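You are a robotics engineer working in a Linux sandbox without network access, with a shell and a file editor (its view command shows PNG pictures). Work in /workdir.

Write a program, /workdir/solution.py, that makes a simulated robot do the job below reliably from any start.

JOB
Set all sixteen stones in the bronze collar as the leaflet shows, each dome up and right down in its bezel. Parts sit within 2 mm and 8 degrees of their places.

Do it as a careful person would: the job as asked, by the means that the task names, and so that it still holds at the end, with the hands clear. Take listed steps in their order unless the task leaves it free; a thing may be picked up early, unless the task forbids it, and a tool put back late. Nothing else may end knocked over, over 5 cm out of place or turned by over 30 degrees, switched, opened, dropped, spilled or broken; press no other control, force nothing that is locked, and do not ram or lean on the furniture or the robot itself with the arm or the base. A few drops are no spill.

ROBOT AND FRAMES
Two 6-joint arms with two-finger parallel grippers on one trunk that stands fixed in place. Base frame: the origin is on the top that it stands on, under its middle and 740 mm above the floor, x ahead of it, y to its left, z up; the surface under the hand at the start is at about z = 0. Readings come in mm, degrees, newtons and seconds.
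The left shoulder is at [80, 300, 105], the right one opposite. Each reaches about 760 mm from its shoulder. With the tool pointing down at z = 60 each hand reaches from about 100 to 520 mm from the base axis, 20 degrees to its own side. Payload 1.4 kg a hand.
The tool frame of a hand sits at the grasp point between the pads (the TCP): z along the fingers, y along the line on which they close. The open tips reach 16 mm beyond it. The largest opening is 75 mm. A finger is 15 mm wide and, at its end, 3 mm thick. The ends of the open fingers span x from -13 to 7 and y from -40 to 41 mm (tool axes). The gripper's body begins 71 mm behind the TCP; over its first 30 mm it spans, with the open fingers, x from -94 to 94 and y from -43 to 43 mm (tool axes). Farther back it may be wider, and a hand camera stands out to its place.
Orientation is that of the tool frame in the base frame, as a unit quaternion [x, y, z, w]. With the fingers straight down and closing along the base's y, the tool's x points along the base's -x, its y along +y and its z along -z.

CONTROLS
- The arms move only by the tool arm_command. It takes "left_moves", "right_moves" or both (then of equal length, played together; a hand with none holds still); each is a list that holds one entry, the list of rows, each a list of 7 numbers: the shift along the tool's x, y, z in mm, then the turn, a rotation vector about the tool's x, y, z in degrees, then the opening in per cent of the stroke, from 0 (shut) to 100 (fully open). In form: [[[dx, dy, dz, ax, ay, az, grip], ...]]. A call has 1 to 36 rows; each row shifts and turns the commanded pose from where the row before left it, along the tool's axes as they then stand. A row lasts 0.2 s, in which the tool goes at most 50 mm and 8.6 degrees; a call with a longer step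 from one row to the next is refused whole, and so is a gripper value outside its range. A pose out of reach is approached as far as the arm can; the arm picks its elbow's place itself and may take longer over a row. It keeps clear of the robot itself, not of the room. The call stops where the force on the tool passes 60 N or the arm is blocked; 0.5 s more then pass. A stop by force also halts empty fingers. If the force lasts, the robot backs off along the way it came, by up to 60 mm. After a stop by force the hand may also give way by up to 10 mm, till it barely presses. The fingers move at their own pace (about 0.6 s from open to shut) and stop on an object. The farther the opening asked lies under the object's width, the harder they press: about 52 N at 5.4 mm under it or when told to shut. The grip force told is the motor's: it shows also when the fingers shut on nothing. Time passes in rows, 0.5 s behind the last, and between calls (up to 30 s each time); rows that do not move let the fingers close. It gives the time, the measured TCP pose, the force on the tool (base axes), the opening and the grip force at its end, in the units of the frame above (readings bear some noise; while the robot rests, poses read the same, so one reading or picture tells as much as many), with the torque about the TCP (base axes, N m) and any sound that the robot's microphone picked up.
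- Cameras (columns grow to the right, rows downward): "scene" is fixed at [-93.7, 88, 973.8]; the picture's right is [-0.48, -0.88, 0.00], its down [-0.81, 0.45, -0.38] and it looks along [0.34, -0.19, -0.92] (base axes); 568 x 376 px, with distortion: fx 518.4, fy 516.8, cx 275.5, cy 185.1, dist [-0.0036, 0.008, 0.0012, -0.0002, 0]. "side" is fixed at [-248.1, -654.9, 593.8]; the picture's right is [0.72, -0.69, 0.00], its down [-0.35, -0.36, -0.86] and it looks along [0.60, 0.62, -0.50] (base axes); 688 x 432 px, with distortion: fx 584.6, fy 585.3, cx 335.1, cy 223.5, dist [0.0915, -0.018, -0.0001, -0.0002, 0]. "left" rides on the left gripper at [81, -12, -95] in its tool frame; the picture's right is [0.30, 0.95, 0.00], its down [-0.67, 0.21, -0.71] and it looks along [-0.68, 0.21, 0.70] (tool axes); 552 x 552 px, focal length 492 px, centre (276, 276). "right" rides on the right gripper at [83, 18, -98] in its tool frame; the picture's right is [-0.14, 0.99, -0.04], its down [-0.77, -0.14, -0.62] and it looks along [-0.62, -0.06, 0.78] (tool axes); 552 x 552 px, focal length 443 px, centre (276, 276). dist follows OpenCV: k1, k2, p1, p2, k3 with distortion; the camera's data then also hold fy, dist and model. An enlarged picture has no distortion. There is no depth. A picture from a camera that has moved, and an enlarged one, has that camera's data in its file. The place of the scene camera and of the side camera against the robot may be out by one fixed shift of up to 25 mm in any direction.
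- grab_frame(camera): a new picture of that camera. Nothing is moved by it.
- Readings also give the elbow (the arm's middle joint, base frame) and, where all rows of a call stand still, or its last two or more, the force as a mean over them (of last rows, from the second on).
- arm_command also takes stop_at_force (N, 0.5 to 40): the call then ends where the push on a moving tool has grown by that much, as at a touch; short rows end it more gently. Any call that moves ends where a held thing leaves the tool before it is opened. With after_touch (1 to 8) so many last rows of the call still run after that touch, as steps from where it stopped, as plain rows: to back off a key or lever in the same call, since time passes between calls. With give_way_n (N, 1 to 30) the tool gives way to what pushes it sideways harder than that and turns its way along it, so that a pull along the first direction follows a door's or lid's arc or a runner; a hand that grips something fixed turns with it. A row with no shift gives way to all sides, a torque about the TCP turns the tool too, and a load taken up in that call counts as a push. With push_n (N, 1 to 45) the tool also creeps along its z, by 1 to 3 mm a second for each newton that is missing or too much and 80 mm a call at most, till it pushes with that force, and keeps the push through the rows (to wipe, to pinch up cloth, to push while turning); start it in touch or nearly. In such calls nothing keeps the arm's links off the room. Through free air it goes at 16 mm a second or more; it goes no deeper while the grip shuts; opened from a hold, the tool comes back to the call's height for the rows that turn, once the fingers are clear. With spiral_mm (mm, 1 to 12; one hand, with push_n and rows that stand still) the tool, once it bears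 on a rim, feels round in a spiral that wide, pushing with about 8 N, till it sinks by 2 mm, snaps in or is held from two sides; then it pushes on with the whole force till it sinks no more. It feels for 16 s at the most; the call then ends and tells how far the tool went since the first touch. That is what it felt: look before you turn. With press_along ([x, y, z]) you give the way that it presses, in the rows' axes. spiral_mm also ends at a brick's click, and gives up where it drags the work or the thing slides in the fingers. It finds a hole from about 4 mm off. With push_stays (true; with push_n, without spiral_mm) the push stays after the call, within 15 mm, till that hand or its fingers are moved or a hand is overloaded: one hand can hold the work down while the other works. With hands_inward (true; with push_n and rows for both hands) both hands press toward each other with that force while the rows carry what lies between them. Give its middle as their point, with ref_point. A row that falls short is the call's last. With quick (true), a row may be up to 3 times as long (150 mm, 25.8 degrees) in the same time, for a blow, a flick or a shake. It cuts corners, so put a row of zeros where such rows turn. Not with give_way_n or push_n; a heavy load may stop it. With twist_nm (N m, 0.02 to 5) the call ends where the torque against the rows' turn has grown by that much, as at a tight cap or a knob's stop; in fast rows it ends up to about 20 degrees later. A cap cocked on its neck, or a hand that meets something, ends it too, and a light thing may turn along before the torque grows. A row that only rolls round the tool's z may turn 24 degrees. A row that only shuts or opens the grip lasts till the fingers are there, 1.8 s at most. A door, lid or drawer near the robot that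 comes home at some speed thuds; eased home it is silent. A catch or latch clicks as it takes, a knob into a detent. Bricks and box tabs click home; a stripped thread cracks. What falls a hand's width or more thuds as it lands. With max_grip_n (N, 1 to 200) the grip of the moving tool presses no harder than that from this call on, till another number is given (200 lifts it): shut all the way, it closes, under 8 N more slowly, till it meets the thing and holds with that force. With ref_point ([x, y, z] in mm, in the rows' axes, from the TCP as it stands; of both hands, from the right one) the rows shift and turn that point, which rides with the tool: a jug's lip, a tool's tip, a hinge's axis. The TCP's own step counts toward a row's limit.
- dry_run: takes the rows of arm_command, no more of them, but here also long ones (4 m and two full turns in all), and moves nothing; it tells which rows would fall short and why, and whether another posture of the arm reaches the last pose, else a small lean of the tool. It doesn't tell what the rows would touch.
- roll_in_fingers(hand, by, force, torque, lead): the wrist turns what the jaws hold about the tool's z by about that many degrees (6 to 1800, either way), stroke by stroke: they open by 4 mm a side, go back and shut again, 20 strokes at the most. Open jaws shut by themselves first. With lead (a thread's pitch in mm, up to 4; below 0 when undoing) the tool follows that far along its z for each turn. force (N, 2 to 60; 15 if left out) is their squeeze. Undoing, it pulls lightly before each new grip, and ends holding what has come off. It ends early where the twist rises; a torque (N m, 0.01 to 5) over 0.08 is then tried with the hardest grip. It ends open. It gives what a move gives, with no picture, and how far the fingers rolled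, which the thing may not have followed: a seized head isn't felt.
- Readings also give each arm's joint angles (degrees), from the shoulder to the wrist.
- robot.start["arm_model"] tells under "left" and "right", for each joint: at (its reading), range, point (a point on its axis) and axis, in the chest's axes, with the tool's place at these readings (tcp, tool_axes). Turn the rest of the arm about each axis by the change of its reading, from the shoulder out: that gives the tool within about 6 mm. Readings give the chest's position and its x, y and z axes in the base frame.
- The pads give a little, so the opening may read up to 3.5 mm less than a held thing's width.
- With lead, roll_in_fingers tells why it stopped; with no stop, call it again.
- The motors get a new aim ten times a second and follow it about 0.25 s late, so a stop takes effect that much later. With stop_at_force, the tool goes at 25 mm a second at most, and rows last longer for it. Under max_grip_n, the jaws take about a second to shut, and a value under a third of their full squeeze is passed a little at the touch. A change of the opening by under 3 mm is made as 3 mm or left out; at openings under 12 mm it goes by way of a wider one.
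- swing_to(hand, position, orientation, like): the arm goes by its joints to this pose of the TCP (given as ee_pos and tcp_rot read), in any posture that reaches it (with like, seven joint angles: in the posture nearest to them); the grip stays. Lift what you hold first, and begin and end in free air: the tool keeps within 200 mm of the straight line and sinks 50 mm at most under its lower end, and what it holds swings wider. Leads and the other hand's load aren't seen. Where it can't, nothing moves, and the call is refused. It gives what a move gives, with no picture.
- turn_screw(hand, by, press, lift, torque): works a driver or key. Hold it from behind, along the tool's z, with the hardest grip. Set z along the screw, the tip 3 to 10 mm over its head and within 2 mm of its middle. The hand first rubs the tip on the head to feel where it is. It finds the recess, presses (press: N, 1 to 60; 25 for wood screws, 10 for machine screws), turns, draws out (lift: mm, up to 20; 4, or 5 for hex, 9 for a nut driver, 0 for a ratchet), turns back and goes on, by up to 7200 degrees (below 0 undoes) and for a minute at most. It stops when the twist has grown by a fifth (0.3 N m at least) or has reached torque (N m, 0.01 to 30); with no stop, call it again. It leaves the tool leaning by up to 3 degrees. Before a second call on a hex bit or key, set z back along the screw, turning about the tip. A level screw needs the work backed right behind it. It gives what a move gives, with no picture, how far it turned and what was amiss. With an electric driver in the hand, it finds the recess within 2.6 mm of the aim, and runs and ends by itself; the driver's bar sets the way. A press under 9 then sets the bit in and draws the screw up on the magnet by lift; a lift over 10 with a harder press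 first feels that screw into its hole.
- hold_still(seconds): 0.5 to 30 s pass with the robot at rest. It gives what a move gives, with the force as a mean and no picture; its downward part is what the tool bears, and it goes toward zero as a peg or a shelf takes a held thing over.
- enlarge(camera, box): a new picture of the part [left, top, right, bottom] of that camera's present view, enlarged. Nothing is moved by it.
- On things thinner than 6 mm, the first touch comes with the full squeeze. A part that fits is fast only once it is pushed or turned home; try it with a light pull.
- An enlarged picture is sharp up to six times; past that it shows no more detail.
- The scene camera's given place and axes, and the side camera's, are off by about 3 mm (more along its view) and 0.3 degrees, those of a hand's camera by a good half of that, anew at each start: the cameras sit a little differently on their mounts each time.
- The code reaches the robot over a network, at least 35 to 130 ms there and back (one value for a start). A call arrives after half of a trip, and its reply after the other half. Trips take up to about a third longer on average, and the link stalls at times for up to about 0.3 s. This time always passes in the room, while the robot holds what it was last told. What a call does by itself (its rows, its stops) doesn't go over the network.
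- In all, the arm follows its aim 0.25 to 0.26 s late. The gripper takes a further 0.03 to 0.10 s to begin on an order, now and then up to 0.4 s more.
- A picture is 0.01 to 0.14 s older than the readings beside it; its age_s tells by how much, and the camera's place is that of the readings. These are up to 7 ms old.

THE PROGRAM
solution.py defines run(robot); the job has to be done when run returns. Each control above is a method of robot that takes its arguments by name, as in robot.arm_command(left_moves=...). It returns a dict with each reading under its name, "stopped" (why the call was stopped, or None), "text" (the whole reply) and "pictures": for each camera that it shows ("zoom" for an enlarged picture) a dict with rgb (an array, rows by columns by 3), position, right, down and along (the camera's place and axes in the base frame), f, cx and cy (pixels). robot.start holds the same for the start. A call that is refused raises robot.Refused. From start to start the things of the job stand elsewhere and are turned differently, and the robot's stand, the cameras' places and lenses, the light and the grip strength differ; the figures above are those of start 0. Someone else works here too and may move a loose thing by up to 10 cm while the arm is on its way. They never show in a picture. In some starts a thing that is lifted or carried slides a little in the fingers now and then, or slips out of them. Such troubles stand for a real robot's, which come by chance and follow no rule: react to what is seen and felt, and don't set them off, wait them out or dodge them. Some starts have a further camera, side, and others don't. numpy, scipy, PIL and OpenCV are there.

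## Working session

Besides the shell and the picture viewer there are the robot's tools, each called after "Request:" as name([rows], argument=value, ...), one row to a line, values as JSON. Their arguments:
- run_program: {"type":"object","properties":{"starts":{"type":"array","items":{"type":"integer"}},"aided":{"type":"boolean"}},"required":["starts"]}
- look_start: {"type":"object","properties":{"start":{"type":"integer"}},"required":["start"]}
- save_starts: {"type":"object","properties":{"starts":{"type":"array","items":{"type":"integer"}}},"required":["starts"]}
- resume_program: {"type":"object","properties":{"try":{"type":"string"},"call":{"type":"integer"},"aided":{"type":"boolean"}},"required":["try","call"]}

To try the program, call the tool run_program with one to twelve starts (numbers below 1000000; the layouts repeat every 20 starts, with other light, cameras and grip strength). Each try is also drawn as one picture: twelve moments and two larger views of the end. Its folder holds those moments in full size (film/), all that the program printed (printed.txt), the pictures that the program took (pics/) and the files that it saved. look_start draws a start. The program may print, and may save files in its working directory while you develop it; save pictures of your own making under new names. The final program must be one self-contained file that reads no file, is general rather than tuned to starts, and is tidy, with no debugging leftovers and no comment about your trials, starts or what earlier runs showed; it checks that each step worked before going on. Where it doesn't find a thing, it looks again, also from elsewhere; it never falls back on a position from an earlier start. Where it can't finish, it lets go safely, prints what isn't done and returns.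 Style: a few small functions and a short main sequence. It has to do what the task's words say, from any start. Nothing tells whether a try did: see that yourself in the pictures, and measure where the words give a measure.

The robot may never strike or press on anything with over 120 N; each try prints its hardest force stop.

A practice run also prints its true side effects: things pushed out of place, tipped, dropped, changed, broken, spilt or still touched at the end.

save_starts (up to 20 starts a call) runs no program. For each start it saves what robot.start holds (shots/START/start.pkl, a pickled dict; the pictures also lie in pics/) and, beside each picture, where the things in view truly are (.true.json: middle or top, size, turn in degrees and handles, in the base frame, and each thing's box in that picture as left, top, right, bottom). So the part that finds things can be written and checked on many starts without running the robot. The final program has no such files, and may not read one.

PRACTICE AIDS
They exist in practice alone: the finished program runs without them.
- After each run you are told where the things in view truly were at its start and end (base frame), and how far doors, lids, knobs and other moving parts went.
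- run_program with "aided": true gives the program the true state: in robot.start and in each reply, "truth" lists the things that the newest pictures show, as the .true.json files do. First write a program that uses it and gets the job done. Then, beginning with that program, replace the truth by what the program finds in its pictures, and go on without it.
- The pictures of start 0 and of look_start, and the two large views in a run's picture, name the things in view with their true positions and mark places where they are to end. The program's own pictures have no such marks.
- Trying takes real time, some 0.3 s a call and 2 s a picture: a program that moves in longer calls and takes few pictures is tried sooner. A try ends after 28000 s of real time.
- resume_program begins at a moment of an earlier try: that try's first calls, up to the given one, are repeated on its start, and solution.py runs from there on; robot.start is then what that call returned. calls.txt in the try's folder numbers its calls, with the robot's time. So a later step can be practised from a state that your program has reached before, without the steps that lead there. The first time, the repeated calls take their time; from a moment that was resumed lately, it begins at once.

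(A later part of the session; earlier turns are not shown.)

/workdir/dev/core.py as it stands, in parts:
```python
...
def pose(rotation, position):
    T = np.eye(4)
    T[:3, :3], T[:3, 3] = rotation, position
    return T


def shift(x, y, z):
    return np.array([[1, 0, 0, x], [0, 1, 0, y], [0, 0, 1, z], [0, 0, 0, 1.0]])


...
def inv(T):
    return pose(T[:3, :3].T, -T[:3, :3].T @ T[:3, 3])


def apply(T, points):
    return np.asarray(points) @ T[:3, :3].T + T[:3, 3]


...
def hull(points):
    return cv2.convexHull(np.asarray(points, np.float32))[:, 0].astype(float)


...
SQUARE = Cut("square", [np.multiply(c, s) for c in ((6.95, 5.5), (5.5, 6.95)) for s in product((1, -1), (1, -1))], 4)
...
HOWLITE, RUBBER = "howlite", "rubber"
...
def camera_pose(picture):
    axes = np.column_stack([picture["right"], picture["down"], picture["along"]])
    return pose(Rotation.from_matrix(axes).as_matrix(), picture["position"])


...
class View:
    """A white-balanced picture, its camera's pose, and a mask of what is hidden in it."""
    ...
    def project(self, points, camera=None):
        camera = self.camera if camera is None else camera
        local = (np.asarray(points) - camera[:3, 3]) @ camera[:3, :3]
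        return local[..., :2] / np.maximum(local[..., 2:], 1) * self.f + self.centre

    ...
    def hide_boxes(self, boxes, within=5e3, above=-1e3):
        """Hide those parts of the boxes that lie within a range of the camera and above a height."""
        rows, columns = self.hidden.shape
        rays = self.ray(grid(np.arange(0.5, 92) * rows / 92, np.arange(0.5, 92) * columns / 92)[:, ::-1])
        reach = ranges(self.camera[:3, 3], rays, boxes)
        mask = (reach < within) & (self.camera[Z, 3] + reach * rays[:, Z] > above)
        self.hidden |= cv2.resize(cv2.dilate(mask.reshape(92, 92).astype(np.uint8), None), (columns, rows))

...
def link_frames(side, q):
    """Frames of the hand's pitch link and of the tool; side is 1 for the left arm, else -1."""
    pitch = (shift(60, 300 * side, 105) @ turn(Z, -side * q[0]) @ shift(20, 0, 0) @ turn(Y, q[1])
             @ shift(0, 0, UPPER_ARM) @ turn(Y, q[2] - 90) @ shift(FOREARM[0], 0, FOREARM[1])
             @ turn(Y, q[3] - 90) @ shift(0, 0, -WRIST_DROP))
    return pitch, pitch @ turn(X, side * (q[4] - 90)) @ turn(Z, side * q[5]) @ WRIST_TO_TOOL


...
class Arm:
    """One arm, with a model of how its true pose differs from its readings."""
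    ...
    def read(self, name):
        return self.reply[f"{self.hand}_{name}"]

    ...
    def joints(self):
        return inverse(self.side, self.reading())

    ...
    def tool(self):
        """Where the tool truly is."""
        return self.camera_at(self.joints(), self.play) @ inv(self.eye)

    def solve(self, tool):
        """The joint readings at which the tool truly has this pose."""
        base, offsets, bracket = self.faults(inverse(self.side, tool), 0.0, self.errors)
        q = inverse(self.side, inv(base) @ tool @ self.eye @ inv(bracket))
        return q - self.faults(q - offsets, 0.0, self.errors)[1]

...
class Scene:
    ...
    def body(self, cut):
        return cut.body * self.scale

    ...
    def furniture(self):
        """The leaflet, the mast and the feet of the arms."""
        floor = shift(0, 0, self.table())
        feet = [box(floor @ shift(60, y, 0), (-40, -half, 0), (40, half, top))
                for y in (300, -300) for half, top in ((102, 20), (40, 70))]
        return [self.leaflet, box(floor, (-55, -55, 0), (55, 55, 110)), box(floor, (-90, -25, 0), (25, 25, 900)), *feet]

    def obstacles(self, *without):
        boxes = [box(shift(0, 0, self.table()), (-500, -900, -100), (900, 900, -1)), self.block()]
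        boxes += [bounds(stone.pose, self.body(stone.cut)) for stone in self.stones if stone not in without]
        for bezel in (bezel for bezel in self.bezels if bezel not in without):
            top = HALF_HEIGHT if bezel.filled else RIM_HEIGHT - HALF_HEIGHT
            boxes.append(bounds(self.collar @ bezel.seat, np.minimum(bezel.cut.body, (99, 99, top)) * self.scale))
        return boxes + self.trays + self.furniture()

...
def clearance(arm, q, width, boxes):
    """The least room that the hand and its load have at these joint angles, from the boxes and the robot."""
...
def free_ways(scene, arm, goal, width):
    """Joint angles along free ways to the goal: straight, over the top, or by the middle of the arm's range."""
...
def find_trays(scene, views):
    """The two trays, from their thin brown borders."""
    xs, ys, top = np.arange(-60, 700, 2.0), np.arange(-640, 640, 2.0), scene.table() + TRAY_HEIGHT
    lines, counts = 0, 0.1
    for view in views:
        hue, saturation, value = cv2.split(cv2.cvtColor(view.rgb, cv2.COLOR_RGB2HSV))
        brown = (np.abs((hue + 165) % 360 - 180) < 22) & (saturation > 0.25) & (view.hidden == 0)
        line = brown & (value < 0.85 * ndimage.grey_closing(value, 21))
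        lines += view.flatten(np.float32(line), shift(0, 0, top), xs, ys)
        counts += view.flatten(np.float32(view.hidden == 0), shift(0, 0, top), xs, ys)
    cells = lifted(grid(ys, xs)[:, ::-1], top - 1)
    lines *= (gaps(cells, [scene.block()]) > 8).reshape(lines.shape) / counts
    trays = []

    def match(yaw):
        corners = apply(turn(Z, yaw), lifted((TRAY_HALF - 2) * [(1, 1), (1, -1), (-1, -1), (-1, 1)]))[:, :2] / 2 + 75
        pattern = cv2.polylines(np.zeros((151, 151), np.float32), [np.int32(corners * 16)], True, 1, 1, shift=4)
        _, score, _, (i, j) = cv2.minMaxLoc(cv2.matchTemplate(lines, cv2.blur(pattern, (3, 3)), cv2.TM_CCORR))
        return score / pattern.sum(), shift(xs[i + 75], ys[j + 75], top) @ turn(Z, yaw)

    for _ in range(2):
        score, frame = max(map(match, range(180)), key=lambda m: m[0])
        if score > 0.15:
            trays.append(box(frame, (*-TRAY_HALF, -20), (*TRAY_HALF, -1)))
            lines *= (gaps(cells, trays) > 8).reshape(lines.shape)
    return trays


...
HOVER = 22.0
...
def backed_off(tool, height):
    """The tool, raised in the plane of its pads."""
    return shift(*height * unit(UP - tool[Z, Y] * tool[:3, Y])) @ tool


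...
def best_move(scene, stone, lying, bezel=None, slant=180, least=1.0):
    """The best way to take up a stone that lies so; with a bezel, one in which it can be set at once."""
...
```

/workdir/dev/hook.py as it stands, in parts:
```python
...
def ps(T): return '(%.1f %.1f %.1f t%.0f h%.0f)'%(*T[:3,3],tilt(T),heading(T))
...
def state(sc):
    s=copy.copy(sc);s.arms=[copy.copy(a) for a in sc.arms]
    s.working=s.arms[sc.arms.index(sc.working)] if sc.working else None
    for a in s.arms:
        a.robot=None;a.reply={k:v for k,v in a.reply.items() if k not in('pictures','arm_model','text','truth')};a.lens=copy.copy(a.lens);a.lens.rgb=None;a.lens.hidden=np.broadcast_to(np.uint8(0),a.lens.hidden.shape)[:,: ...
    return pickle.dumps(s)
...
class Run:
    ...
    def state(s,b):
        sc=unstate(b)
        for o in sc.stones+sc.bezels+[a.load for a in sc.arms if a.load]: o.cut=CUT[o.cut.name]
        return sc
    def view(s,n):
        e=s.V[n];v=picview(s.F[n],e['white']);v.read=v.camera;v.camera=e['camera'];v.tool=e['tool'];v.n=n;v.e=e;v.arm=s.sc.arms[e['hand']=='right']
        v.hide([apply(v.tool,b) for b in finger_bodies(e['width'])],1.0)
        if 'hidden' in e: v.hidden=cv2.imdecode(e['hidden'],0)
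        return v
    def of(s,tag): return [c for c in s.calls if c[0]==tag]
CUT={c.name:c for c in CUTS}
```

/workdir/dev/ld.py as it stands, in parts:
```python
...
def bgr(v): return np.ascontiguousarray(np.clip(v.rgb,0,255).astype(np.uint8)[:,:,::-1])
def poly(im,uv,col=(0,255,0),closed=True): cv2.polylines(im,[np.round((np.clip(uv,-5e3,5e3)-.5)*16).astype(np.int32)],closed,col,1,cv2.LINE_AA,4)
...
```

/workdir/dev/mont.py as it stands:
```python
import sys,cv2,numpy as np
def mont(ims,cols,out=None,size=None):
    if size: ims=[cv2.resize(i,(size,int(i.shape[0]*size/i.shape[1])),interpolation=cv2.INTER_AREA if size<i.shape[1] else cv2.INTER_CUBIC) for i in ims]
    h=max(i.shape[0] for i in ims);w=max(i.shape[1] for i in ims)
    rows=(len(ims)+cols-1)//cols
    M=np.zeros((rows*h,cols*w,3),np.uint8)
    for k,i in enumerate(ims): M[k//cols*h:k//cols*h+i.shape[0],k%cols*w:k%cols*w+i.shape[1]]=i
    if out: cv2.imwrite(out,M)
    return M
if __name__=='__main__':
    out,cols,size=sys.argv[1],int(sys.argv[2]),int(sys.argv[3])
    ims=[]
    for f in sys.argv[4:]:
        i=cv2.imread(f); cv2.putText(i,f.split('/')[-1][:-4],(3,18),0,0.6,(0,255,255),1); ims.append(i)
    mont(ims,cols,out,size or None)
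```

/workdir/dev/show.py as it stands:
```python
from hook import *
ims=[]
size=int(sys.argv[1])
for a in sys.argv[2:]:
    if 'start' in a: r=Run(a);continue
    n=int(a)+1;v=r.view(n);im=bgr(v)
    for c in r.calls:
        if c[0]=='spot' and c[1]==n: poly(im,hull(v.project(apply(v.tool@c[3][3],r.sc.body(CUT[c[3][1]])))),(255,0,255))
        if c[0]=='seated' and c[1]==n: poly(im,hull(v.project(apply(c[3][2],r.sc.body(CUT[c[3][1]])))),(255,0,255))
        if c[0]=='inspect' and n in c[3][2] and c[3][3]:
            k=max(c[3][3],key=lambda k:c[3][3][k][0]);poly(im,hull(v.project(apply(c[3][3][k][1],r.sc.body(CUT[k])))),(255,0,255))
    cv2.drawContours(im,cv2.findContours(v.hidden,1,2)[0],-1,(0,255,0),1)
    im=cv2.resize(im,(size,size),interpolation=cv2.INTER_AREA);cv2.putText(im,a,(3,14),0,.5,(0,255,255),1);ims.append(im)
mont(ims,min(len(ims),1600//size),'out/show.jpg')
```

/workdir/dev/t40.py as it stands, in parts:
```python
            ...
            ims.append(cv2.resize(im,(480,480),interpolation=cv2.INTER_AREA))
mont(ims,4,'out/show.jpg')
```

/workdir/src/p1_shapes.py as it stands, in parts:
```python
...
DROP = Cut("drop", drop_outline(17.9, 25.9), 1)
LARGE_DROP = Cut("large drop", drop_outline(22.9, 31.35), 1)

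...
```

```bash
cd /workdir && sed -n 890,910p runs/020_start37/calls.txt | cut -c1-260; cat > dev/t41.py <<'E'
from hook import *
r=Run('020_start37')
for n in(891,898,910):
    if n in r.V:
        e=r.V[n];a=r.sc.arms[e['hand']=='right'];print(n,ps(e['tool']),e['tool'][:3,:3].T,a.solve(e['tool']))
e=r.V[898];a=r.sc.arms[0]
for dz in(-22,0,8,30,60): 
    q=a.solve(shift(0,0,dz)@e['tool']);print(dz,q,(shift(0,0,dz)@e['tool']@a.eye)[:3,3],link_frames(1,q)[0][:3,3],clearance(a,q,15,r.sc.furniture()))
E
python dev/t41.py; python dev/show.py 500 020_start37 897
```

```text
890 1224.4 s enlarge
891 1226.2 s dry_run
892 1226.3 s dry_run
893 1226.3 s dry_run
894 1226.4 s dry_run
895 1232.9 s arm_command
896 1234.0 s hold_still
897 1234.0 s enlarge
898 1235.3 s arm_command
899 1236.5 s arm_command
900 1237.4 s arm_command
901 1238.4 s arm_command
902 1239.3 s arm_command
903 1240.9 s arm_command
904 1242.4 s arm_command
905 1244.0 s arm_command
906 1244.0 s dry_run
907 1247.4 s arm_command
908 1248.4 s hold_still
909 1248.5 s enlarge
910 1249.8 s dry_run
891 (197.0 148.5 68.5 t148 h45) [[ 0.61  0.61 -0.5 ]
 [ 0.62 -0.77 -0.18]
 [-0.5  -0.2  -0.85]] [  37.29    0.44  119.14   76.22   63.71 -106.62]
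898 (152.5 124.7 36.6 t136 h151) [[-0.63  0.35 -0.7 ]
 [ 0.52  0.85 -0.04]
 [ 0.58 -0.39 -0.72]] [ 80.04 -43.58 158.59  27.17 120.87  40.18]
910 (215.9 67.7 306.5 t144 h-121) [[-0.45 -0.76  0.48]
 [-0.89  0.3  -0.35]
 [ 0.12 -0.58 -0.81]] [ 33.61 -18.07  90.8   77.    65.91 104.77]
-22 [ 80.18 -41.28 163.11  20.4  120.96  40.31] [ 35.21 172.9   26.55] [ 82.33 170.97 166.65] 3.5925066232919995
0 [ 80.04 -43.58 158.59  27.17 120.87  40.18] [ 35.21 172.9   48.55] [ 82.63 171.18 188.61] 17.82823435260631
8 [ 79.98 -44.13 156.89  29.39 120.84  40.13] [ 35.21 172.9   56.55] [ 82.74 171.27 196.6 ] 24.466137945593402
30 [ 79.84 -45.02 152.11  34.99 120.76  39.99] [ 35.21 172.9   78.55] [ 83.03 171.5  218.59] 40.73651984998317
60 [ 79.64 -45.11 145.33  41.77 120.65  39.8 ] [ 35.21 172.9  108.55] [ 83.43 171.84 248.59] 40.57948645334686
```

```bash
cd /workdir && awk '$1>=1000' runs/020_start37/log.txt | grep -n -m1 'not found'; awk '$1>=1200' runs/020_start37/log.txt | grep -v -E 'tool-goal|collar [0-9]|width|spot held|PRINT' | cut -c1-140 | tr -s ' ' | head -60
```

```text
160:2118 2882  261   !! TROUBLE advance the stone was not found
1203 1603 180 inspect lapis no 1 squa (281.9 565.6 -1.7 t98 h-74) h3.2 d9 [0.3, 0.28]
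1207 1607 181 inspect lapis no 1 squa (312.6 516.7 -4.1 t78 h-84) h0.8 d15 [0.29, 0.25]
1257 1685 183 inspect lapis no 1 squa (312.3 486.9 -5.2 t28 h-12) h-0.3 d8 [0.33, 0.26]
1261 1688 184 inspect lapis no 1 larg (285.0 504.9 -4.0 t107 h-169) h1.0 d10 [0.28, 0.29]
1265 1691 185 inspect lapis no 1 larg (307.4 512.7 -3.8 t0 h-24) h1.2 d8 [0.2, 0.2]
1325 1779 188 inspect lapis no 1 squa (274.4 470.2 9.9 t0 h67) h14.8 d8 [0.09, 0.08]
1329 1783 190 inspect lapis no 1 larg (287.2 446.1 7.9 t90 h17) h12.8 d6 [0.26, 0.28]
1333 1788 192 inspect lapis no 1 squa (168.3 546.4 -6.2 t104 h61) h-1.2 d12 [0.24, 0.21]
1337 1793 194 inspect lapis no 1 larg (181.6 422.3 9.3 t109 h26) h14.2 d15 [0.28, 0.32]
1341 1797 196 inspect lapis no 1 larg (177.9 424.5 4.0 t73 h24) h8.9 d7 [0.29, 0.34]
1345 1801 198 inspect lapis no 1 larg (173.0 429.1 -1.0 t108 h-102) h3.9 d19 [0.27, 0.3]
1349 1805 199 inspect lapis no 1 larg (205.0 425.8 6.8 t73 h59) h11.7 d10 [0.25, 0.25]
1365 1834 204 inspect lapis OK 3 larg (279.1 184.4 10.8 t91 h-29) h15.7 d9 [0.25, 0.6]
1365 1834 204 pick left lapis-larg (279.1 184.4 10.8 t91 h-29) slant 50 w 24 cost 63/62
1369 1842 204 spot lying 0.73 seen 1.00 [-16.6 0.8 32.1] d [-0.6 0.8 -0.2] [ 0. -1. -0.]
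1376 1850 204 put_down
1381 1858 204 let_go (300.2 130.7 5.1 t11 h-139) off [-0.1, -0.7, 1.9]
1384 1862 204 at [300. 130. 5.45]
1384 1862 204 == advance 7 lapis-larg
1384 1862 204 find_again lapis [300. 130. 5.45]
1401 1891 209 inspect lapis OK 4 larg (296.5 131.0 2.8 t0 h-176) h7.7 d4 [0.21, 0.65]
1401 1891 209 pick left lapis-larg (296.5 131.0 2.8 t0 h-176) slant 0 w 24 cost 21/17
1405 1902 209 spot lying 0.92 seen 1.00 [-4.8 0.2 40. ] d [-0.6 0.4 0.1] [-0. 0. -0.]
1413 1910 209 set
1427 1922 210 let_go (252.7 51.1 36.2 t0 h-176) off [-0.36 0.61 0.93] [-0.4, 0.1, 1.1]
1434 1928 210 !! NOT SEATED lapis-larg 0.03 seen 0.01 [-0.1 -0.1 -0. -0. -0.1 0.2]
1434 1928 210 examine_bezel lapis-larg
1440 1932 210 seated lapis-larg 0.73 seen 0.35 [-0.3 0. 0.1 0.2 -0.1 0. ]
1445 1938 210 seated lapis-larg 0.77 seen 0.62 [-0.3 -0.2 0.4 -0.6 -0.1 0.4]
1450 1943 210 seated lapis-larg 0.85 seen 0.61 [-0.2 -0.1 -0.1 -0.3 -0.2 0.6]
1450 1943 210 filled
1450 1943 210 == advance 8 turqu-drop
1450 1943 210 pick right turqu-drop (343.7 -232.5 12.5 t0 h57) slant 0 w 19 cost 15/12
1456 1952 210 spot lying 0.93 seen 1.00 [ 5.4 0.4 37.7] d [-0.7 -0.2 -0.1] [-0. -0. -0.]
1464 1960 211 set
1480 1978 211 let_go (293.0 47.3 37.2 t0 h163) off [ 0.23 -0.44 0.82] [1.7, 1.5, 1.4]
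1487 1984 211 seated turqu-drop 0.63 seen 0.75 [-0.1 -0.4 0.3 -0.2 -0.3 -0.3]
1487 1984 211 == advance 9 turqu-drop
1499 1984 211 pick right turqu-drop (245.8 143.7 3.1 t2 h140) slant 5 w 19 cost 22/17
1503 1989 211 spot lying 0.90 seen 1.00 [ 6. 1.1 33.2] d [-1.7 0.1 -0.4] [-1. -0. -1.]
1513 1999 211 set
1532 2015 212 let_go (213.4 42.5 36.1 t0 h-155) off [ 0.29 -0.05 0.07] [0.3, -1.4, 1.4]
1539 2021 212 seated turqu-drop 0.73 seen 0.69 [ 0. -0.3 0.3 -0.3 -0.3 1.4]
1539 2021 212 == advance 10 malac-drop
1541 2021 212 pick right malac-drop (209.5 -227.5 12.1 t1 h-85) slant 0 w 19 cost 9/9
1545 2027 212 spot lying 0.85 seen 1.00 [-2.1 -0.9 36.5] d [-0.7 -0.1 0. ] [-0. -0. -0.]
1552 2034 212 put_down
1557 2040 212 let_go (209.9 -139.6 2.9 t0 h-118) off [-0.7, 0.2, 0.5]
1560 2044 212 at [ 210. -140. 3.02]
1560 2044 212 == advance 10 malac-drop
1560 2044 212 find_again malachite [ 210. -140. 3.02]
1573 2059 215 inspect malac OK 3 drop (209.1 -140.7 3.2 t0 h-119) h8.1 d1 [0.73, 0.33]
1573 2059 215 pick left malac-drop (209.1 -140.7 3.2 t0 h-119) slant 0 w 19 cost 16/12
1580 2077 215 spot lying 0.86 seen 0.99 [-2.9 -3.6 34.3] d [-1.1 0.1 -0.3] [ 0. 0. -0.]
1589 2087 215 set
1603 2102 215 let_go (329.0 26.4 36.3 t0 h142) off [ 0.32 -0.26 0.63] [1.4, -1.8, 3.2]
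1610 2108 216 seated malac-drop 0.68 seen 0.70 [-0.3 0.2 0.3 -0.5 0.4 -0.5]
1610 2108 216 == advance 11 malac-drop
1610 2108 216 pick left malac-drop (407.6 247.9 9.9 t180 h-147) slant 135 w 19 cost 145/144
1614 2113 216 spot lying 0.81 seen 1.00 [19.2 -0.4 22.7] d [0.4 0.6 0.2] [ 0. 0. -1.]
```

```bash
cd /workdir && f(){ awk -v a=$1 -v b=$2 '$1>=a && $1<=b' runs/020_start37/log.txt | grep -v -E 'tool-goal|collar [0-9]|width|PRINT' | cut -c1-140 | tr -s ' ' | head -$3; }; f 1100 1190 14; echo; f 1614 1700 16; grep -n 'pick.*carne' runs/020_start37/log.txt | head; grep -E 'inspect (malac|carne) OK' runs/020_start37/log.txt | tail -8 | cut -c1-140
```

```text
1102 1459 161 spot held 0.65 seen 0.56 [-0.2 -1.1 16.2] d [-0.1 0. -0. ] [ 0. 1. -0.]
1102 1459 161 put_down
1107 1469 161 let_go (279.5 177.5 18.6 t93 h152) off [-1.5, -0.3, 5.5]
1110 1473 161 at [280. 180. 11.31]
1110 1473 161 == advance 7 lapis-larg
1110 1473 161 find_again lapis [280. 180. 11.31]
1127 1494 166 inspect lapis no 4 squa (277.9 183.8 11.2 t91 h-169) h16.1 d10 [0.23, 0.21]
1143 1522 169 inspect lapis no 3 larg (279.0 185.9 11.3 t75 h-35) h16.2 d11 [0.24, 0.28]
1155 1541 172 inspect lapis no 3 larg (181.8 422.9 4.3 t53 h-86) h9.3 d5 [0.17, 0.19]
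1175 1569 177 inspect lapis no 4 larg (275.9 184.0 11.2 t91 h153) h16.1 d11 [0.2, 0.32]
1179 1576 178 inspect lapis no 1 larg (295.2 450.6 5.5 t110 h-174) h10.4 d8 [0.27, 0.35]
1183 1580 179 inspect lapis no 1 larg (163.0 499.6 4.1 t93 h-76) h9.0 d7 [0.21, 0.25]

1614 2113 216 spot lying 0.81 seen 1.00 [19.2 -0.4 22.7] d [0.4 0.6 0.2] [ 0. 0. -1.]
1623 2122 216 spot held 0.62 seen 0.47 [ 5.6 -1. 9.2] d [-0.1 0. -0.2] [ 0. 0. -1.]
1623 2122 216 put_down
1628 2132 216 let_go (390.1 208.8 17.3 t99 h-12) off [0.0, 1.8, 4.7]
1631 2136 216 at [390. 210. 9.04]
1631 2136 216 == advance 11 malac-drop
1631 2136 216 find_again malachite [390. 210. 9.04]
1653 2168 223 inspect malac no 5 drop (389.7 214.7 9.2 t90 h-14) h14.1 d8 [0.37, 0.25]
1678 2207 230 inspect malac no 5 drop (391.5 214.4 9.3 t89 h-15) h14.2 d8 [0.34, 0.25]
494:8309 12047  816   pick right carne-oval (177.2 -244.1 11.9 t2 h84) slant 0 w 25 cost 22/19
509:8344 12083  817   pick left carne-oval (405.8 153.9 9.6 t179 h-160) slant 135 w 17 cost 145/144
825:15495 22215 1171   pick right carne-oval (371.3 215.6 12.2 t90 h-17) slant 55 w 25 cost 79/76
835:15534 22272 1173   pick right carne-oval (370.2 -256.4 12.1 t178 h84) slant 135 w 17 cost 152/150
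845:15567 22311 1174   pick left carne-oval (296.4 -59.8 35.2 t90 h-139) slant 55 w 25 cost 84/74
855:15609 22364 1176   pick left carne-oval (290.7 133.4 2.3 t0 h55) slant 0 w 17 cost 16/12
1043 1401  159    inspect malac OK 3 cabo (369.4 -190.2 3.9 t0 h5) h8.8 d1 [0.27, 0.78]
1573 2059  215    inspect malac OK 3 drop (209.1 -140.7 3.2 t0 h-119) h8.1 d1 [0.73, 0.33]
15276 21920 1159    inspect malac OK 3 drop (425.5 198.3 8.3 t90 h-21) h13.2 d8 [0.8, 0.3]
15325 21988 1164    inspect malac OK 3 drop (281.0 220.8 11.1 t0 h120) h16.0 d9 [0.85, 0.37]
15495 22215 1171    inspect carne OK 4 oval (371.3 215.6 12.2 t90 h-17) h17.1 d12 [0.58]
15534 22272 1173    inspect carne OK 3 oval (370.2 -256.4 12.1 t178 h84) h17.1 d4 [0.9]
15567 22311 1174    inspect carne OK 3 oval (296.4 -59.8 35.2 t90 h-139) h40.1 d19 [0.8]
15607 22364 1176    inspect carne OK 3 oval (290.7 133.4 2.3 t0 h55) h7.2 d3 [0.76]
```

```bash
cd /workdir && python - <<'E'
import sys;sys.path.insert(0,'dev')
from hook import *
r=Run('020_start37');ims=[]
for c in r.of('inspect'):
    if c[1] in(1127,1653,1678):
        k,p,ns,F,ok=c[3];print(c[1],k,p,ns)
        name='large drop' if k=='lapis' else 'drop'
        for n in (ns+ns)[:5]:
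            v=r.view(n);im=bgr(v);poly(im,hull(v.project(apply(F[name][1],r.sc.body(CUT[name])))),(255,0,255));cv2.drawContours(im,cv2.findContours(v.hidden,1,2)[0],-1,(0,255,0),1)
            im=cv2.resize(im,(360,360),interpolation=cv2.INTER_AREA);cv2.putText(im,'%d %s'%(n,v.e['hand']),(3,14),0,.5,(0,255,255),1);ims.append(im)
mont(ims,5,'out/show.jpg')
E
```

```text
1127 lapis [280.   180.     2.59] [1116, 1120, 1124, 1128]
1653 malachite [390.   210.     2.59] [1637, 1641, 1645, 1650, 1654]
1678 malachite [389.3  214.15   2.09] [1662, 1666, 1670, 1674, 1679]
```

View /workdir/out/show.jpg

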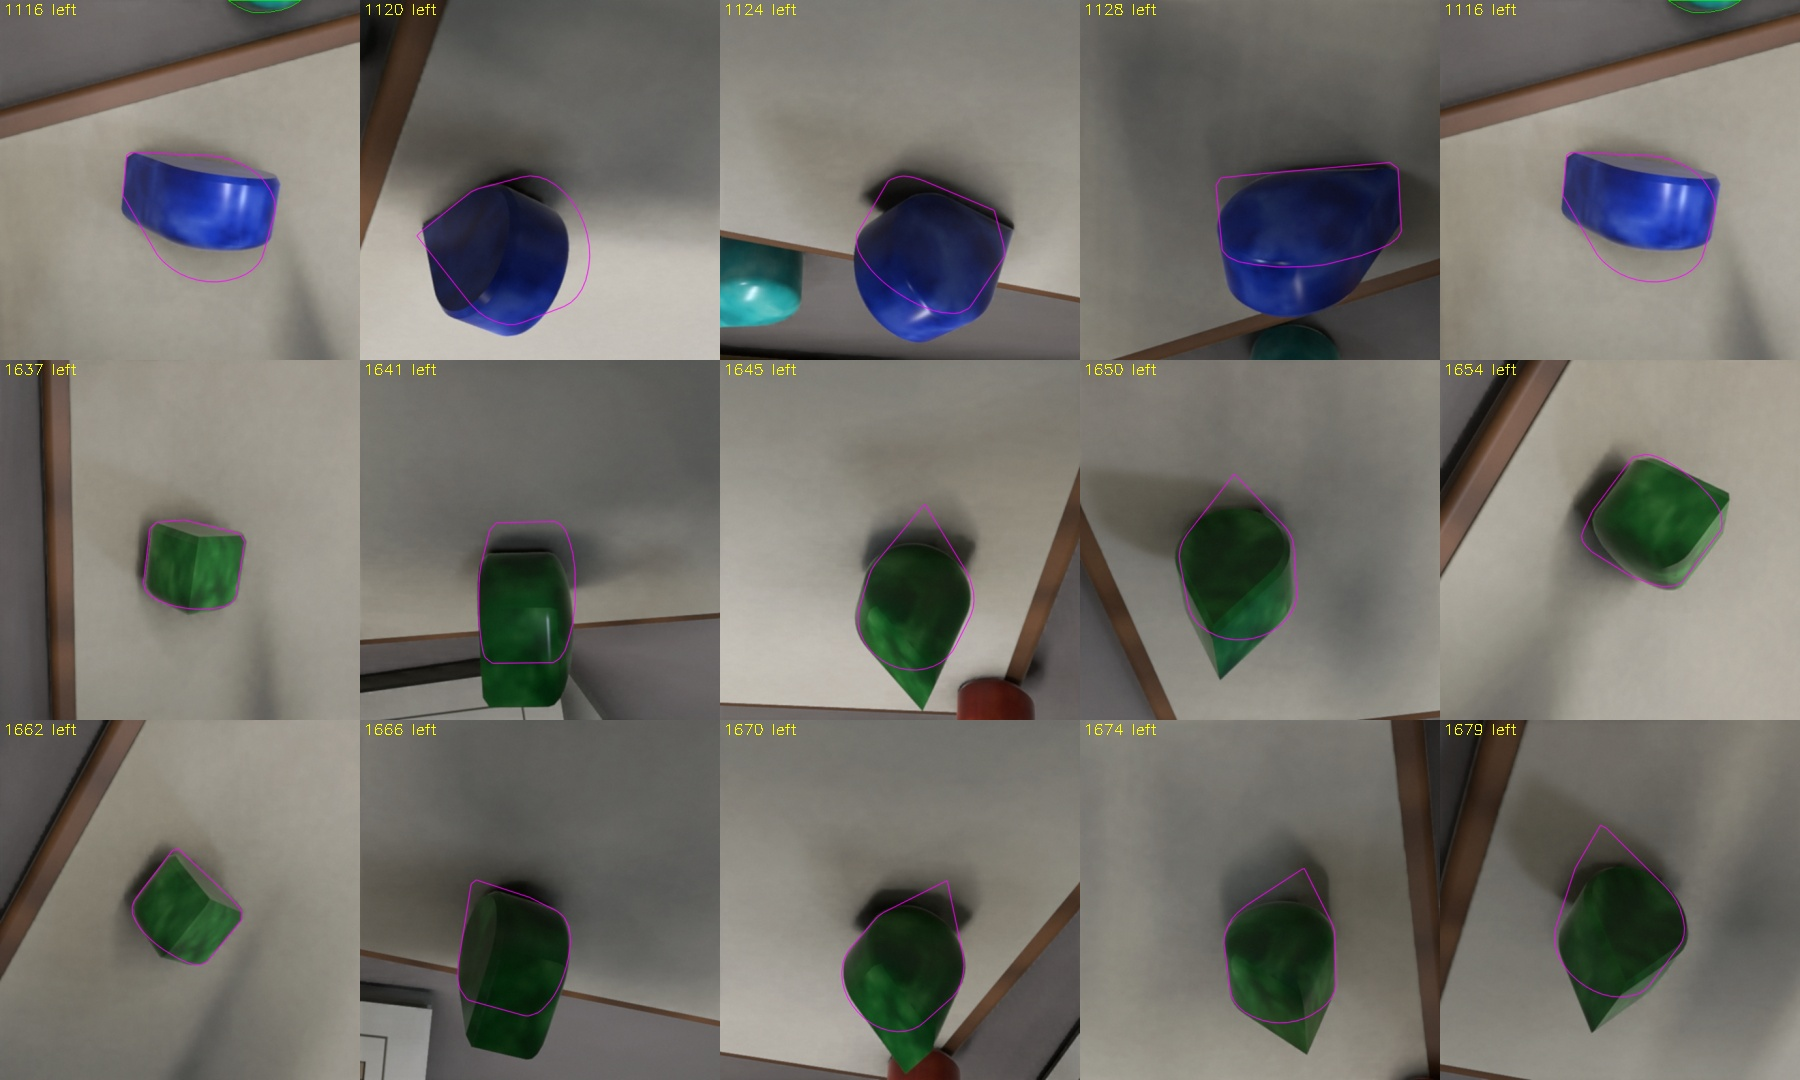

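```bash
cd /workdir && cat > dev/t42.py <<'E'
from hook import *
import core,inspect as I
src=I.getsource(core.find_trays).replace("    trays = []\n","    trays = [];OUT.append(lines.copy())\n").replace("        if score >","        print(round(score,2),ps(frame),end=' ')\n        if score >")
core.OUT=OUT=[];core.ps=ps;exec(src,core.__dict__)
ims=[]
for d in sorted(glob.glob('runs/019*')+glob.glob('runs/02*')):
    try: r=Run(d[5:])
    except Exception: continue
    if not r.of('stock'): continue
    c=r.of('stock')[0];sc=r.state(c[2]);ns=[]
    for n in sorted(r.V):
        if n>c[1]+1:
            if 'kind' in r.V[n]: break
            ns.append(n)
    views=[r.view(n) for n in ns]
    for v in views: v.hide_boxes(sc.furniture())
    print(d,len(views),round(sc.scale,2),end=' ');core.find_trays(sc,views);print()
    im=cv2.cvtColor(np.uint8(np.clip(OUT[-1],0,1)*255),8)[60:-60,60:-60].copy();cv2.putText(im,d[5:],(3,14),0,.5,(0,255,255),1);ims.append(im)
mont(ims,7,'out/show.jpg')
E
python dev/t42.py
```

```text
runs/019_start11 30 1.01 0.39 (252.0 -252.0 9.1 t0 h170) 0.34 (294.0 242.0 9.1 t0 h173) 
runs/019_start13 30 0.93 0.44 (348.0 -242.0 5.5 t0 h1) 0.4 (328.0 278.0 5.5 t0 h4) 
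runs/019_start20 30 1.06 0.24 (322.0 -290.0 11.7 t0 h9) 0.19 (252.0 200.0 11.7 t0 h8) 
runs/019_start3 25 1.06 0.43 (334.0 -274.0 3.4 t0 h3) 0.41 (322.0 222.0 3.4 t0 h176) 
runs/019_start4 27 0.93 0.4 (372.0 -146.0 0.8 t0 h9) 0.37 (346.0 348.0 0.8 t0 h179) 
runs/020_start16 32 0.96 0.29 (254.0 -348.0 8.1 t0 h177) 0.19 (282.0 152.0 8.1 t0 h170) 
runs/020_start27 26 0.92 0.25 (324.0 -366.0 9.3 t0 h4) 0.21 (314.0 146.0 9.3 t0 h8) 
runs/020_start28 35 1.07 0.36 (304.0 -370.0 6.5 t0 h179) 0.25 (294.0 146.0 6.5 t0 h8) 
runs/020_start32 30 1.07 0.24 (288.0 -246.0 8.2 t0 h177) 0.22 (326.0 244.0 8.2 t0 h172) 
runs/020_start35 26 1.06 0.24 (330.0 -286.0 4.6 t0 h1) 0.18 (326.0 208.0 4.6 t0 h175) 
runs/020_start37 25 1.05 0.18 (302.0 -296.0 4.1 t0 h1) 0.15 (292.0 222.0 4.1 t0 h174) 
runs/020_start38 39 0.94 0.4 (250.0 -348.0 11.5 t0 h177) 0.31 (296.0 142.0 11.5 t0 h3) 
```

View /workdir/out/show.jpg

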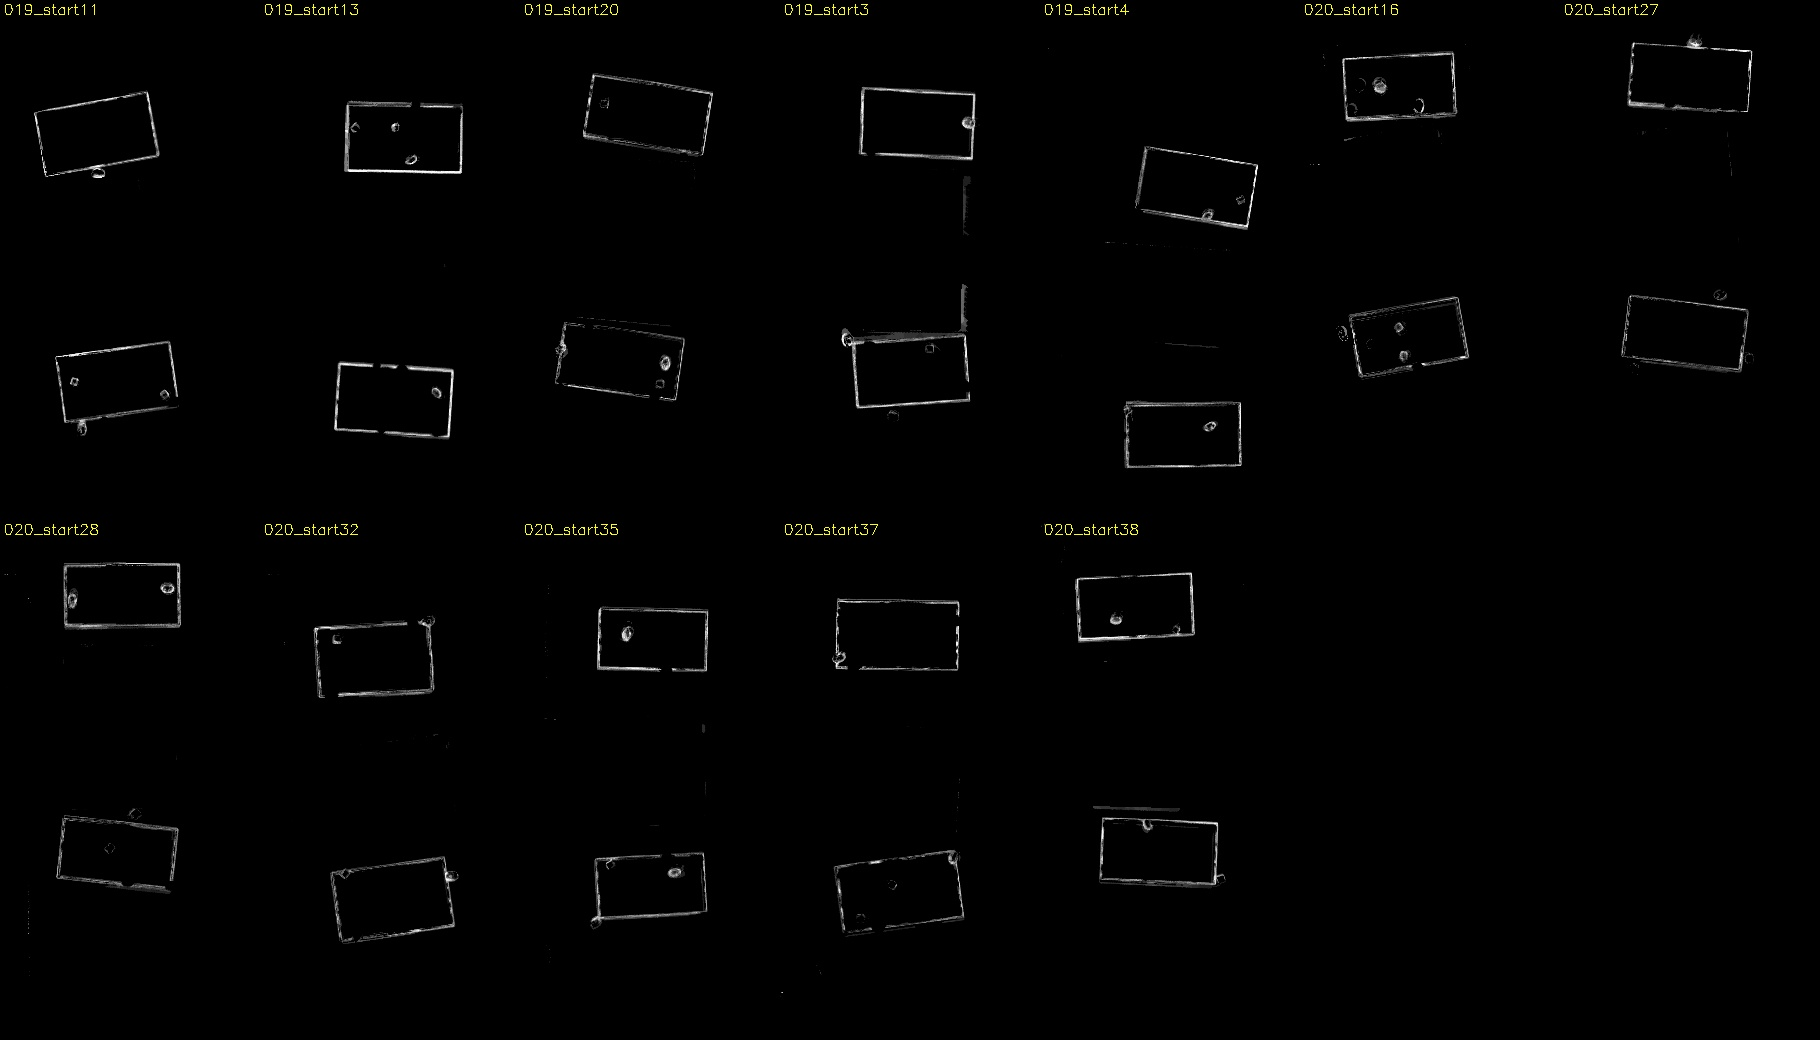

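```bash
cd /workdir && f(){ awk -v a=$1 -v b=$2 '$1>=a && $1<=b' runs/020_start38/log.txt | grep -v -E 'tool-goal|collar [0-9]|width|PRINT' | cut -c1-140 | tr -s ' ' | head -$3; }; grep -E '!!|stock|== check|end ' runs/020_start38/log.txt | cut -c1-120 | tr -s ' ' | awk '{k=$4 $5 $6 $7 $8 $9; c[k]++; if(c[k]<4) print}'; grep -E 'pick.*howl' runs/020_start38/log.txt | cut -c1-120| tr -s ' ' | awk 'NR<4||NR>12'; f 1715 1735 10; f 2135 2200 22
```

```text
 123 135 11 !! TROUBLE calibrate the right arm could not be calibrated
 762 1091 148 !! relocated (308.3 -90.1 31.9 t0 h-89) (364.9 -119.2 31.9 t0 h-93)
 762 1091 148 stock 16 trays 2 missing []
 762 1091 149 !! TROUBLE pick there is no free way for the hand
 782 1116 151 !! TROUBLE pick there is no free way for the hand
 788 1125 151 !! relocated (364.9 -119.2 31.9 t0 h-93) (364.0 -124.0 31.9 t0 h-93)
 801 1148 153 !! TROUBLE pick there is no free way for the hand
 807 1157 153 !! relocated (364.0 -124.0 31.9 t0 h-93) (366.1 -119.8 31.9 t0 h-93)
 850 1223 158 !! NOT SEATED howli-hexa 0.06 seen 0.54 [-0.1 0. 0.1 -0. 0. -0. ]
 855 1229 158 !! NOT SEATED howli-hexa 0.05 seen 0.54 [ 0. -0. -0. 0. 0. -0.]
 860 1234 158 !! NOT SEATED howli-hexa 0.09 seen 0.65 [ 0.1 0.1 -0. 0. -0.1 0. ]
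 864 1237 158 !! UNSET
 963 1393 169 !! NOT SEATED howli-hexa 0.04 seen 0.55 [-0. 0. 0. -0. -0. 0.]
 968 1399 169 !! NOT SEATED howli-hexa 0.05 seen 0.56 [-0. -0. -0. 0. 0. 0.]
 973 1404 169 !! NOT SEATED howli-hexa 0.09 seen 0.65 [ 0.1 0.1 -0.1 0. -0.1 -0. ]
 977 1407 169 !! UNSET
1077 1563 181 !! NOT SEATED howli-hexa 0.03 seen 0.56 [-0. 0. 0. -0. -0. 0.]
1082 1570 181 !! NOT SEATED howli-hexa 0.05 seen 0.54 [ 0. -0. -0. 0. 0. -0.]
1087 1574 181 !! NOT SEATED howli-hexa 0.08 seen 0.65 [ 0.1 0.1 -0. 0. -0.1 0. ]
1091 1578 181 !! UNSET
1732 2263 198 !! TROUBLE pick the fingers did not get round the stone
2042 2385 203 == check
2086 2406 205 !! NOT SEATED ameth-oval 0.41 seen 0.20 [ 0.2 0.2 -0. -0. 0. -0.2]
2157 2502 211 !! TROUBLE put_down there is no place to put the stone down
2222 2586 214 == check
2271 2613 217 end filled 16
2271 2613 217 end mem 355
 762 1091 148 pick right howli-hexa (461.1 -402.2 13.1 t0 h22) slant 0 w 18 cost 21/20
 782 1116 150 pick right howli-hexa (461.2 -402.4 13.2 t0 h22) slant 0 w 18 cost 21/20
 801 1148 152 pick right howli-hexa (461.1 -402.3 13.2 t0 h22) slant 0 w 18 cost 21/20
1028 1488 175 pick right howli-hexa (461.4 -402.3 13.4 t0 h22) slant 0 w 18 cost 21/20
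1047 1519 177 pick right howli-hexa (461.3 -402.4 13.1 t0 h22) slant 0 w 18 cost 21/20
1066 1549 179 pick right howli-hexa (461.1 -402.4 13.2 t0 h22) slant 0 w 18 cost 21/20
2145 2490 210 pick right howli-hexa (461.4 -402.3 12.8 t1 h22) slant 0 w 18 cost 21/20
2189 2552 214 pick right howli-hexa (248.1 -220.4 38.2 t0 h112) slant 0 w 16 cost 14/9
1721 2252 198 seated ameth-oval 0.79 seen 0.74 [ 0.2 -0.3 0.2 -0.1 0.1 0.7]
1721 2252 198 == advance 15 ameth-oval
1723 2252 198 pick right ameth-oval (196.0 92.5 17.9 t0 h125) slant 0 w 15 cost 12/10
1727 2257 198 spot lying 0.91 seen 1.00 [ 2.2 -0.5 38.8] d [-0.8 -0.3 -0.3] [-0. -0. 1.]
1732 2263 198 !! TROUBLE pick the fingers did not get round the stone
1732 2263 198 recover
2145 2490 210 inspect howli OK 5 hexa (461.4 -402.3 12.8 t1 h22) h10.3 d4 [0.71]
2145 2490 210 pick right howli-hexa (461.4 -402.3 12.8 t1 h22) slant 0 w 18 cost 21/20
2149 2494 210 spot lying 0.74 seen 0.30 [ 1.7 -0.4 33.3] d [-0.4 0.3 -0.1] [ 0. -0. 0.]
2157 2502 210 spot held 0.76 seen 0.36 [ 0. -0.1 10.8] d [-1.1 -0.1 -1.1] [ 0. 0. -0.]
2157 2502 210 put_down
2157 2502 211 !! TROUBLE put_down there is no place to put the stone down
2157 2502 211 recover
2163 2518 212 collar stays
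2163 2518 212 put_down
2170 2528 212 let_go (249.9 -220.3 37.9 t0 h113) off [-0.5, -0.4, 1.1]
2173 2532 212 at [ 250. -220. 37.56]
2173 2532 212 == advance 0 howli-hexa
2173 2532 212 find_again howlite [ 250. -220. 37.56]
2187 2552 214 inspect howli OK 3 hexa (248.1 -220.4 38.2 t0 h112) h35.7 d2 [0.81]
2189 2552 214 pick right howli-hexa (248.1 -220.4 38.2 t0 h112) slant 0 w 16 cost 14/9
2193 2559 214 spot lying 0.99 seen 1.00 [-0.3 -0.4 36.3] d [-0.5 -0.4 -0.3] [-0. 0. -0.]
2200 2567 214 spot held 0.99 seen 0.47 [ 1.1 -0. 14.6] d [-0. -0. -0.3] [ 0. 0. -0.]
2200 2567 214 set
```

```bash
cd /workdir && cat > dev/t43.py <<'E'
from hook import *
import core
Arm.can_work_at=lambda *a:True
r=Run('020_start38');c=[c for c in r.of('advance') if c[1]==762][0];sc=r.state(c[2]);b=sc.bezels[0]
print(inv(sc.leaflet[0])[:3,3],sc.leaflet[1])
st=[s for s in sc.stones if s.kind==HOWLITE][0]
m=best_move(sc,st,st.pose,b) or best_move(sc,st,st.pose);a=m.arm;T=backed_off(st.pose@m.hold.tool,HOVER);q=a.solve(T);w=m.hold.width+9
print(ps(T),q,a.joints(),ps(a.tool()),a.read('width'),(T@a.eye)[:3,3])
for W in(w,75): print([round(clearance(a,a.solve(shift(0,0,z)@T),W,sc.obstacles()),1) for z in(-22,0,20,40,60,80)],len(list(free_ways(sc,a,q,W))))
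r=Run('020_start37');c=[c for c in r.of('advance') if c[1]==787][0];sc=r.state(c[2]);b=sc.bezels[4]
st=[s for s in sc.stones if s.kind=='lapis' and s.cut is SQUARE][0]
m=best_move(sc,st,st.pose);a=m.arm;T=backed_off(st.pose@m.hold.tool,HOVER);q=a.solve(T);w=m.hold.width+9
print(m.hold.slant,ps(T),q,a.joints(),ps(a.tool()),a.read('width'),(T@a.eye)[:3,3])
for W in(w,75): print([round(clearance(a,a.solve(shift(0,0,z)@T),W,sc.obstacles()),1) for z in(-22,0,20,40,60,80)],len(list(free_ways(sc,a,q,W))))
E
python dev/t43.py
```

```text
[ 567.94 -161.42   93.31] [213.  155.   76.5]
(461.4 -403.2 46.6 t180 h112) [-19.28  40.72  68.6   69.07  88.88  53.46] [-30.44 -13.59 106.32  70.74  88.97   4.17] (251.5 -410.9 169.8 t165 h150) 75.0 [ 442.08 -326.4   141.5 ]
[np.float64(3.8), np.float64(5.1), np.float64(5.1), np.float64(5.1), np.float64(6.4), np.float64(8.9)] 1
[np.float64(-6.2), np.float64(-6.2), np.float64(-6.2), np.float64(-6.2), np.float64(-6.2), np.float64(-4.9)] 0
65.00000000005343 (157.6 218.2 38.3 t155 h176) [ 48.79 -47.52 152.78  52.53 106.66  41.31] [51.5  40.81 59.95 75.59 90.63  0.5 ] (314.6 -14.7 75.6 t179 h130) 45.1 [ 42.08 208.41  91.16]
[np.float64(3.7), np.float64(3.8), np.float64(4.0), np.float64(4.2), np.float64(6.1), np.float64(17.5)] 0
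[np.float64(-10.1), np.float64(-10.0), np.float64(-9.8), np.float64(-8.0), np.float64(-1.4), np.float64(13.6)] 20
```

```bash
cd /workdir && cat > solution.py <<'E'
import sys
sys.path.insert(0,'/workdir/dev')
from ld import *
def show(x): print({k[5:]:x[k] for k in x if k.startswith('left_')},x.get('stopped'))
def run(robot):
    show(robot.start);ims=[]
    def pics():
        for cam in('scene','side','left'):
            try: p=robot.grab_frame(camera=cam)['pictures'][cam]
            except Exception as e: print(cam,e);continue
            if cam!='left':
                v=View(p,camera_pose(p),np.ones(3));u,w=v.project(np.array([90,180,80.]));H,W=v.hidden.shape
                u=int(np.clip(u,100,W-100));w=int(np.clip(w,100,H-100))
                p=robot.enlarge(camera=cam,box=[u-100,w-100,u+100,w+100])['pictures']['zoom']
            ims.append(cv2.resize(np.ascontiguousarray(p['rgb'][:,:,::-1]),(600,600)))
    pics()
    R=Rotation.from_quat(robot.start['left_tcp_rot']).as_matrix()
    for i in range(8):
        x=robot.arm_command(left_moves=[[[*map(float,R.T@(0,0,4)),0,0,0,0],[0]*7]]);show(x)
        if x['stopped'] or np.linalg.norm(x['left_contact_force'])>30: break
    pics()
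    mont(ims,len(ims)//2,'/workdir/out/show.jpg')
E
```

```text
(no output)
```

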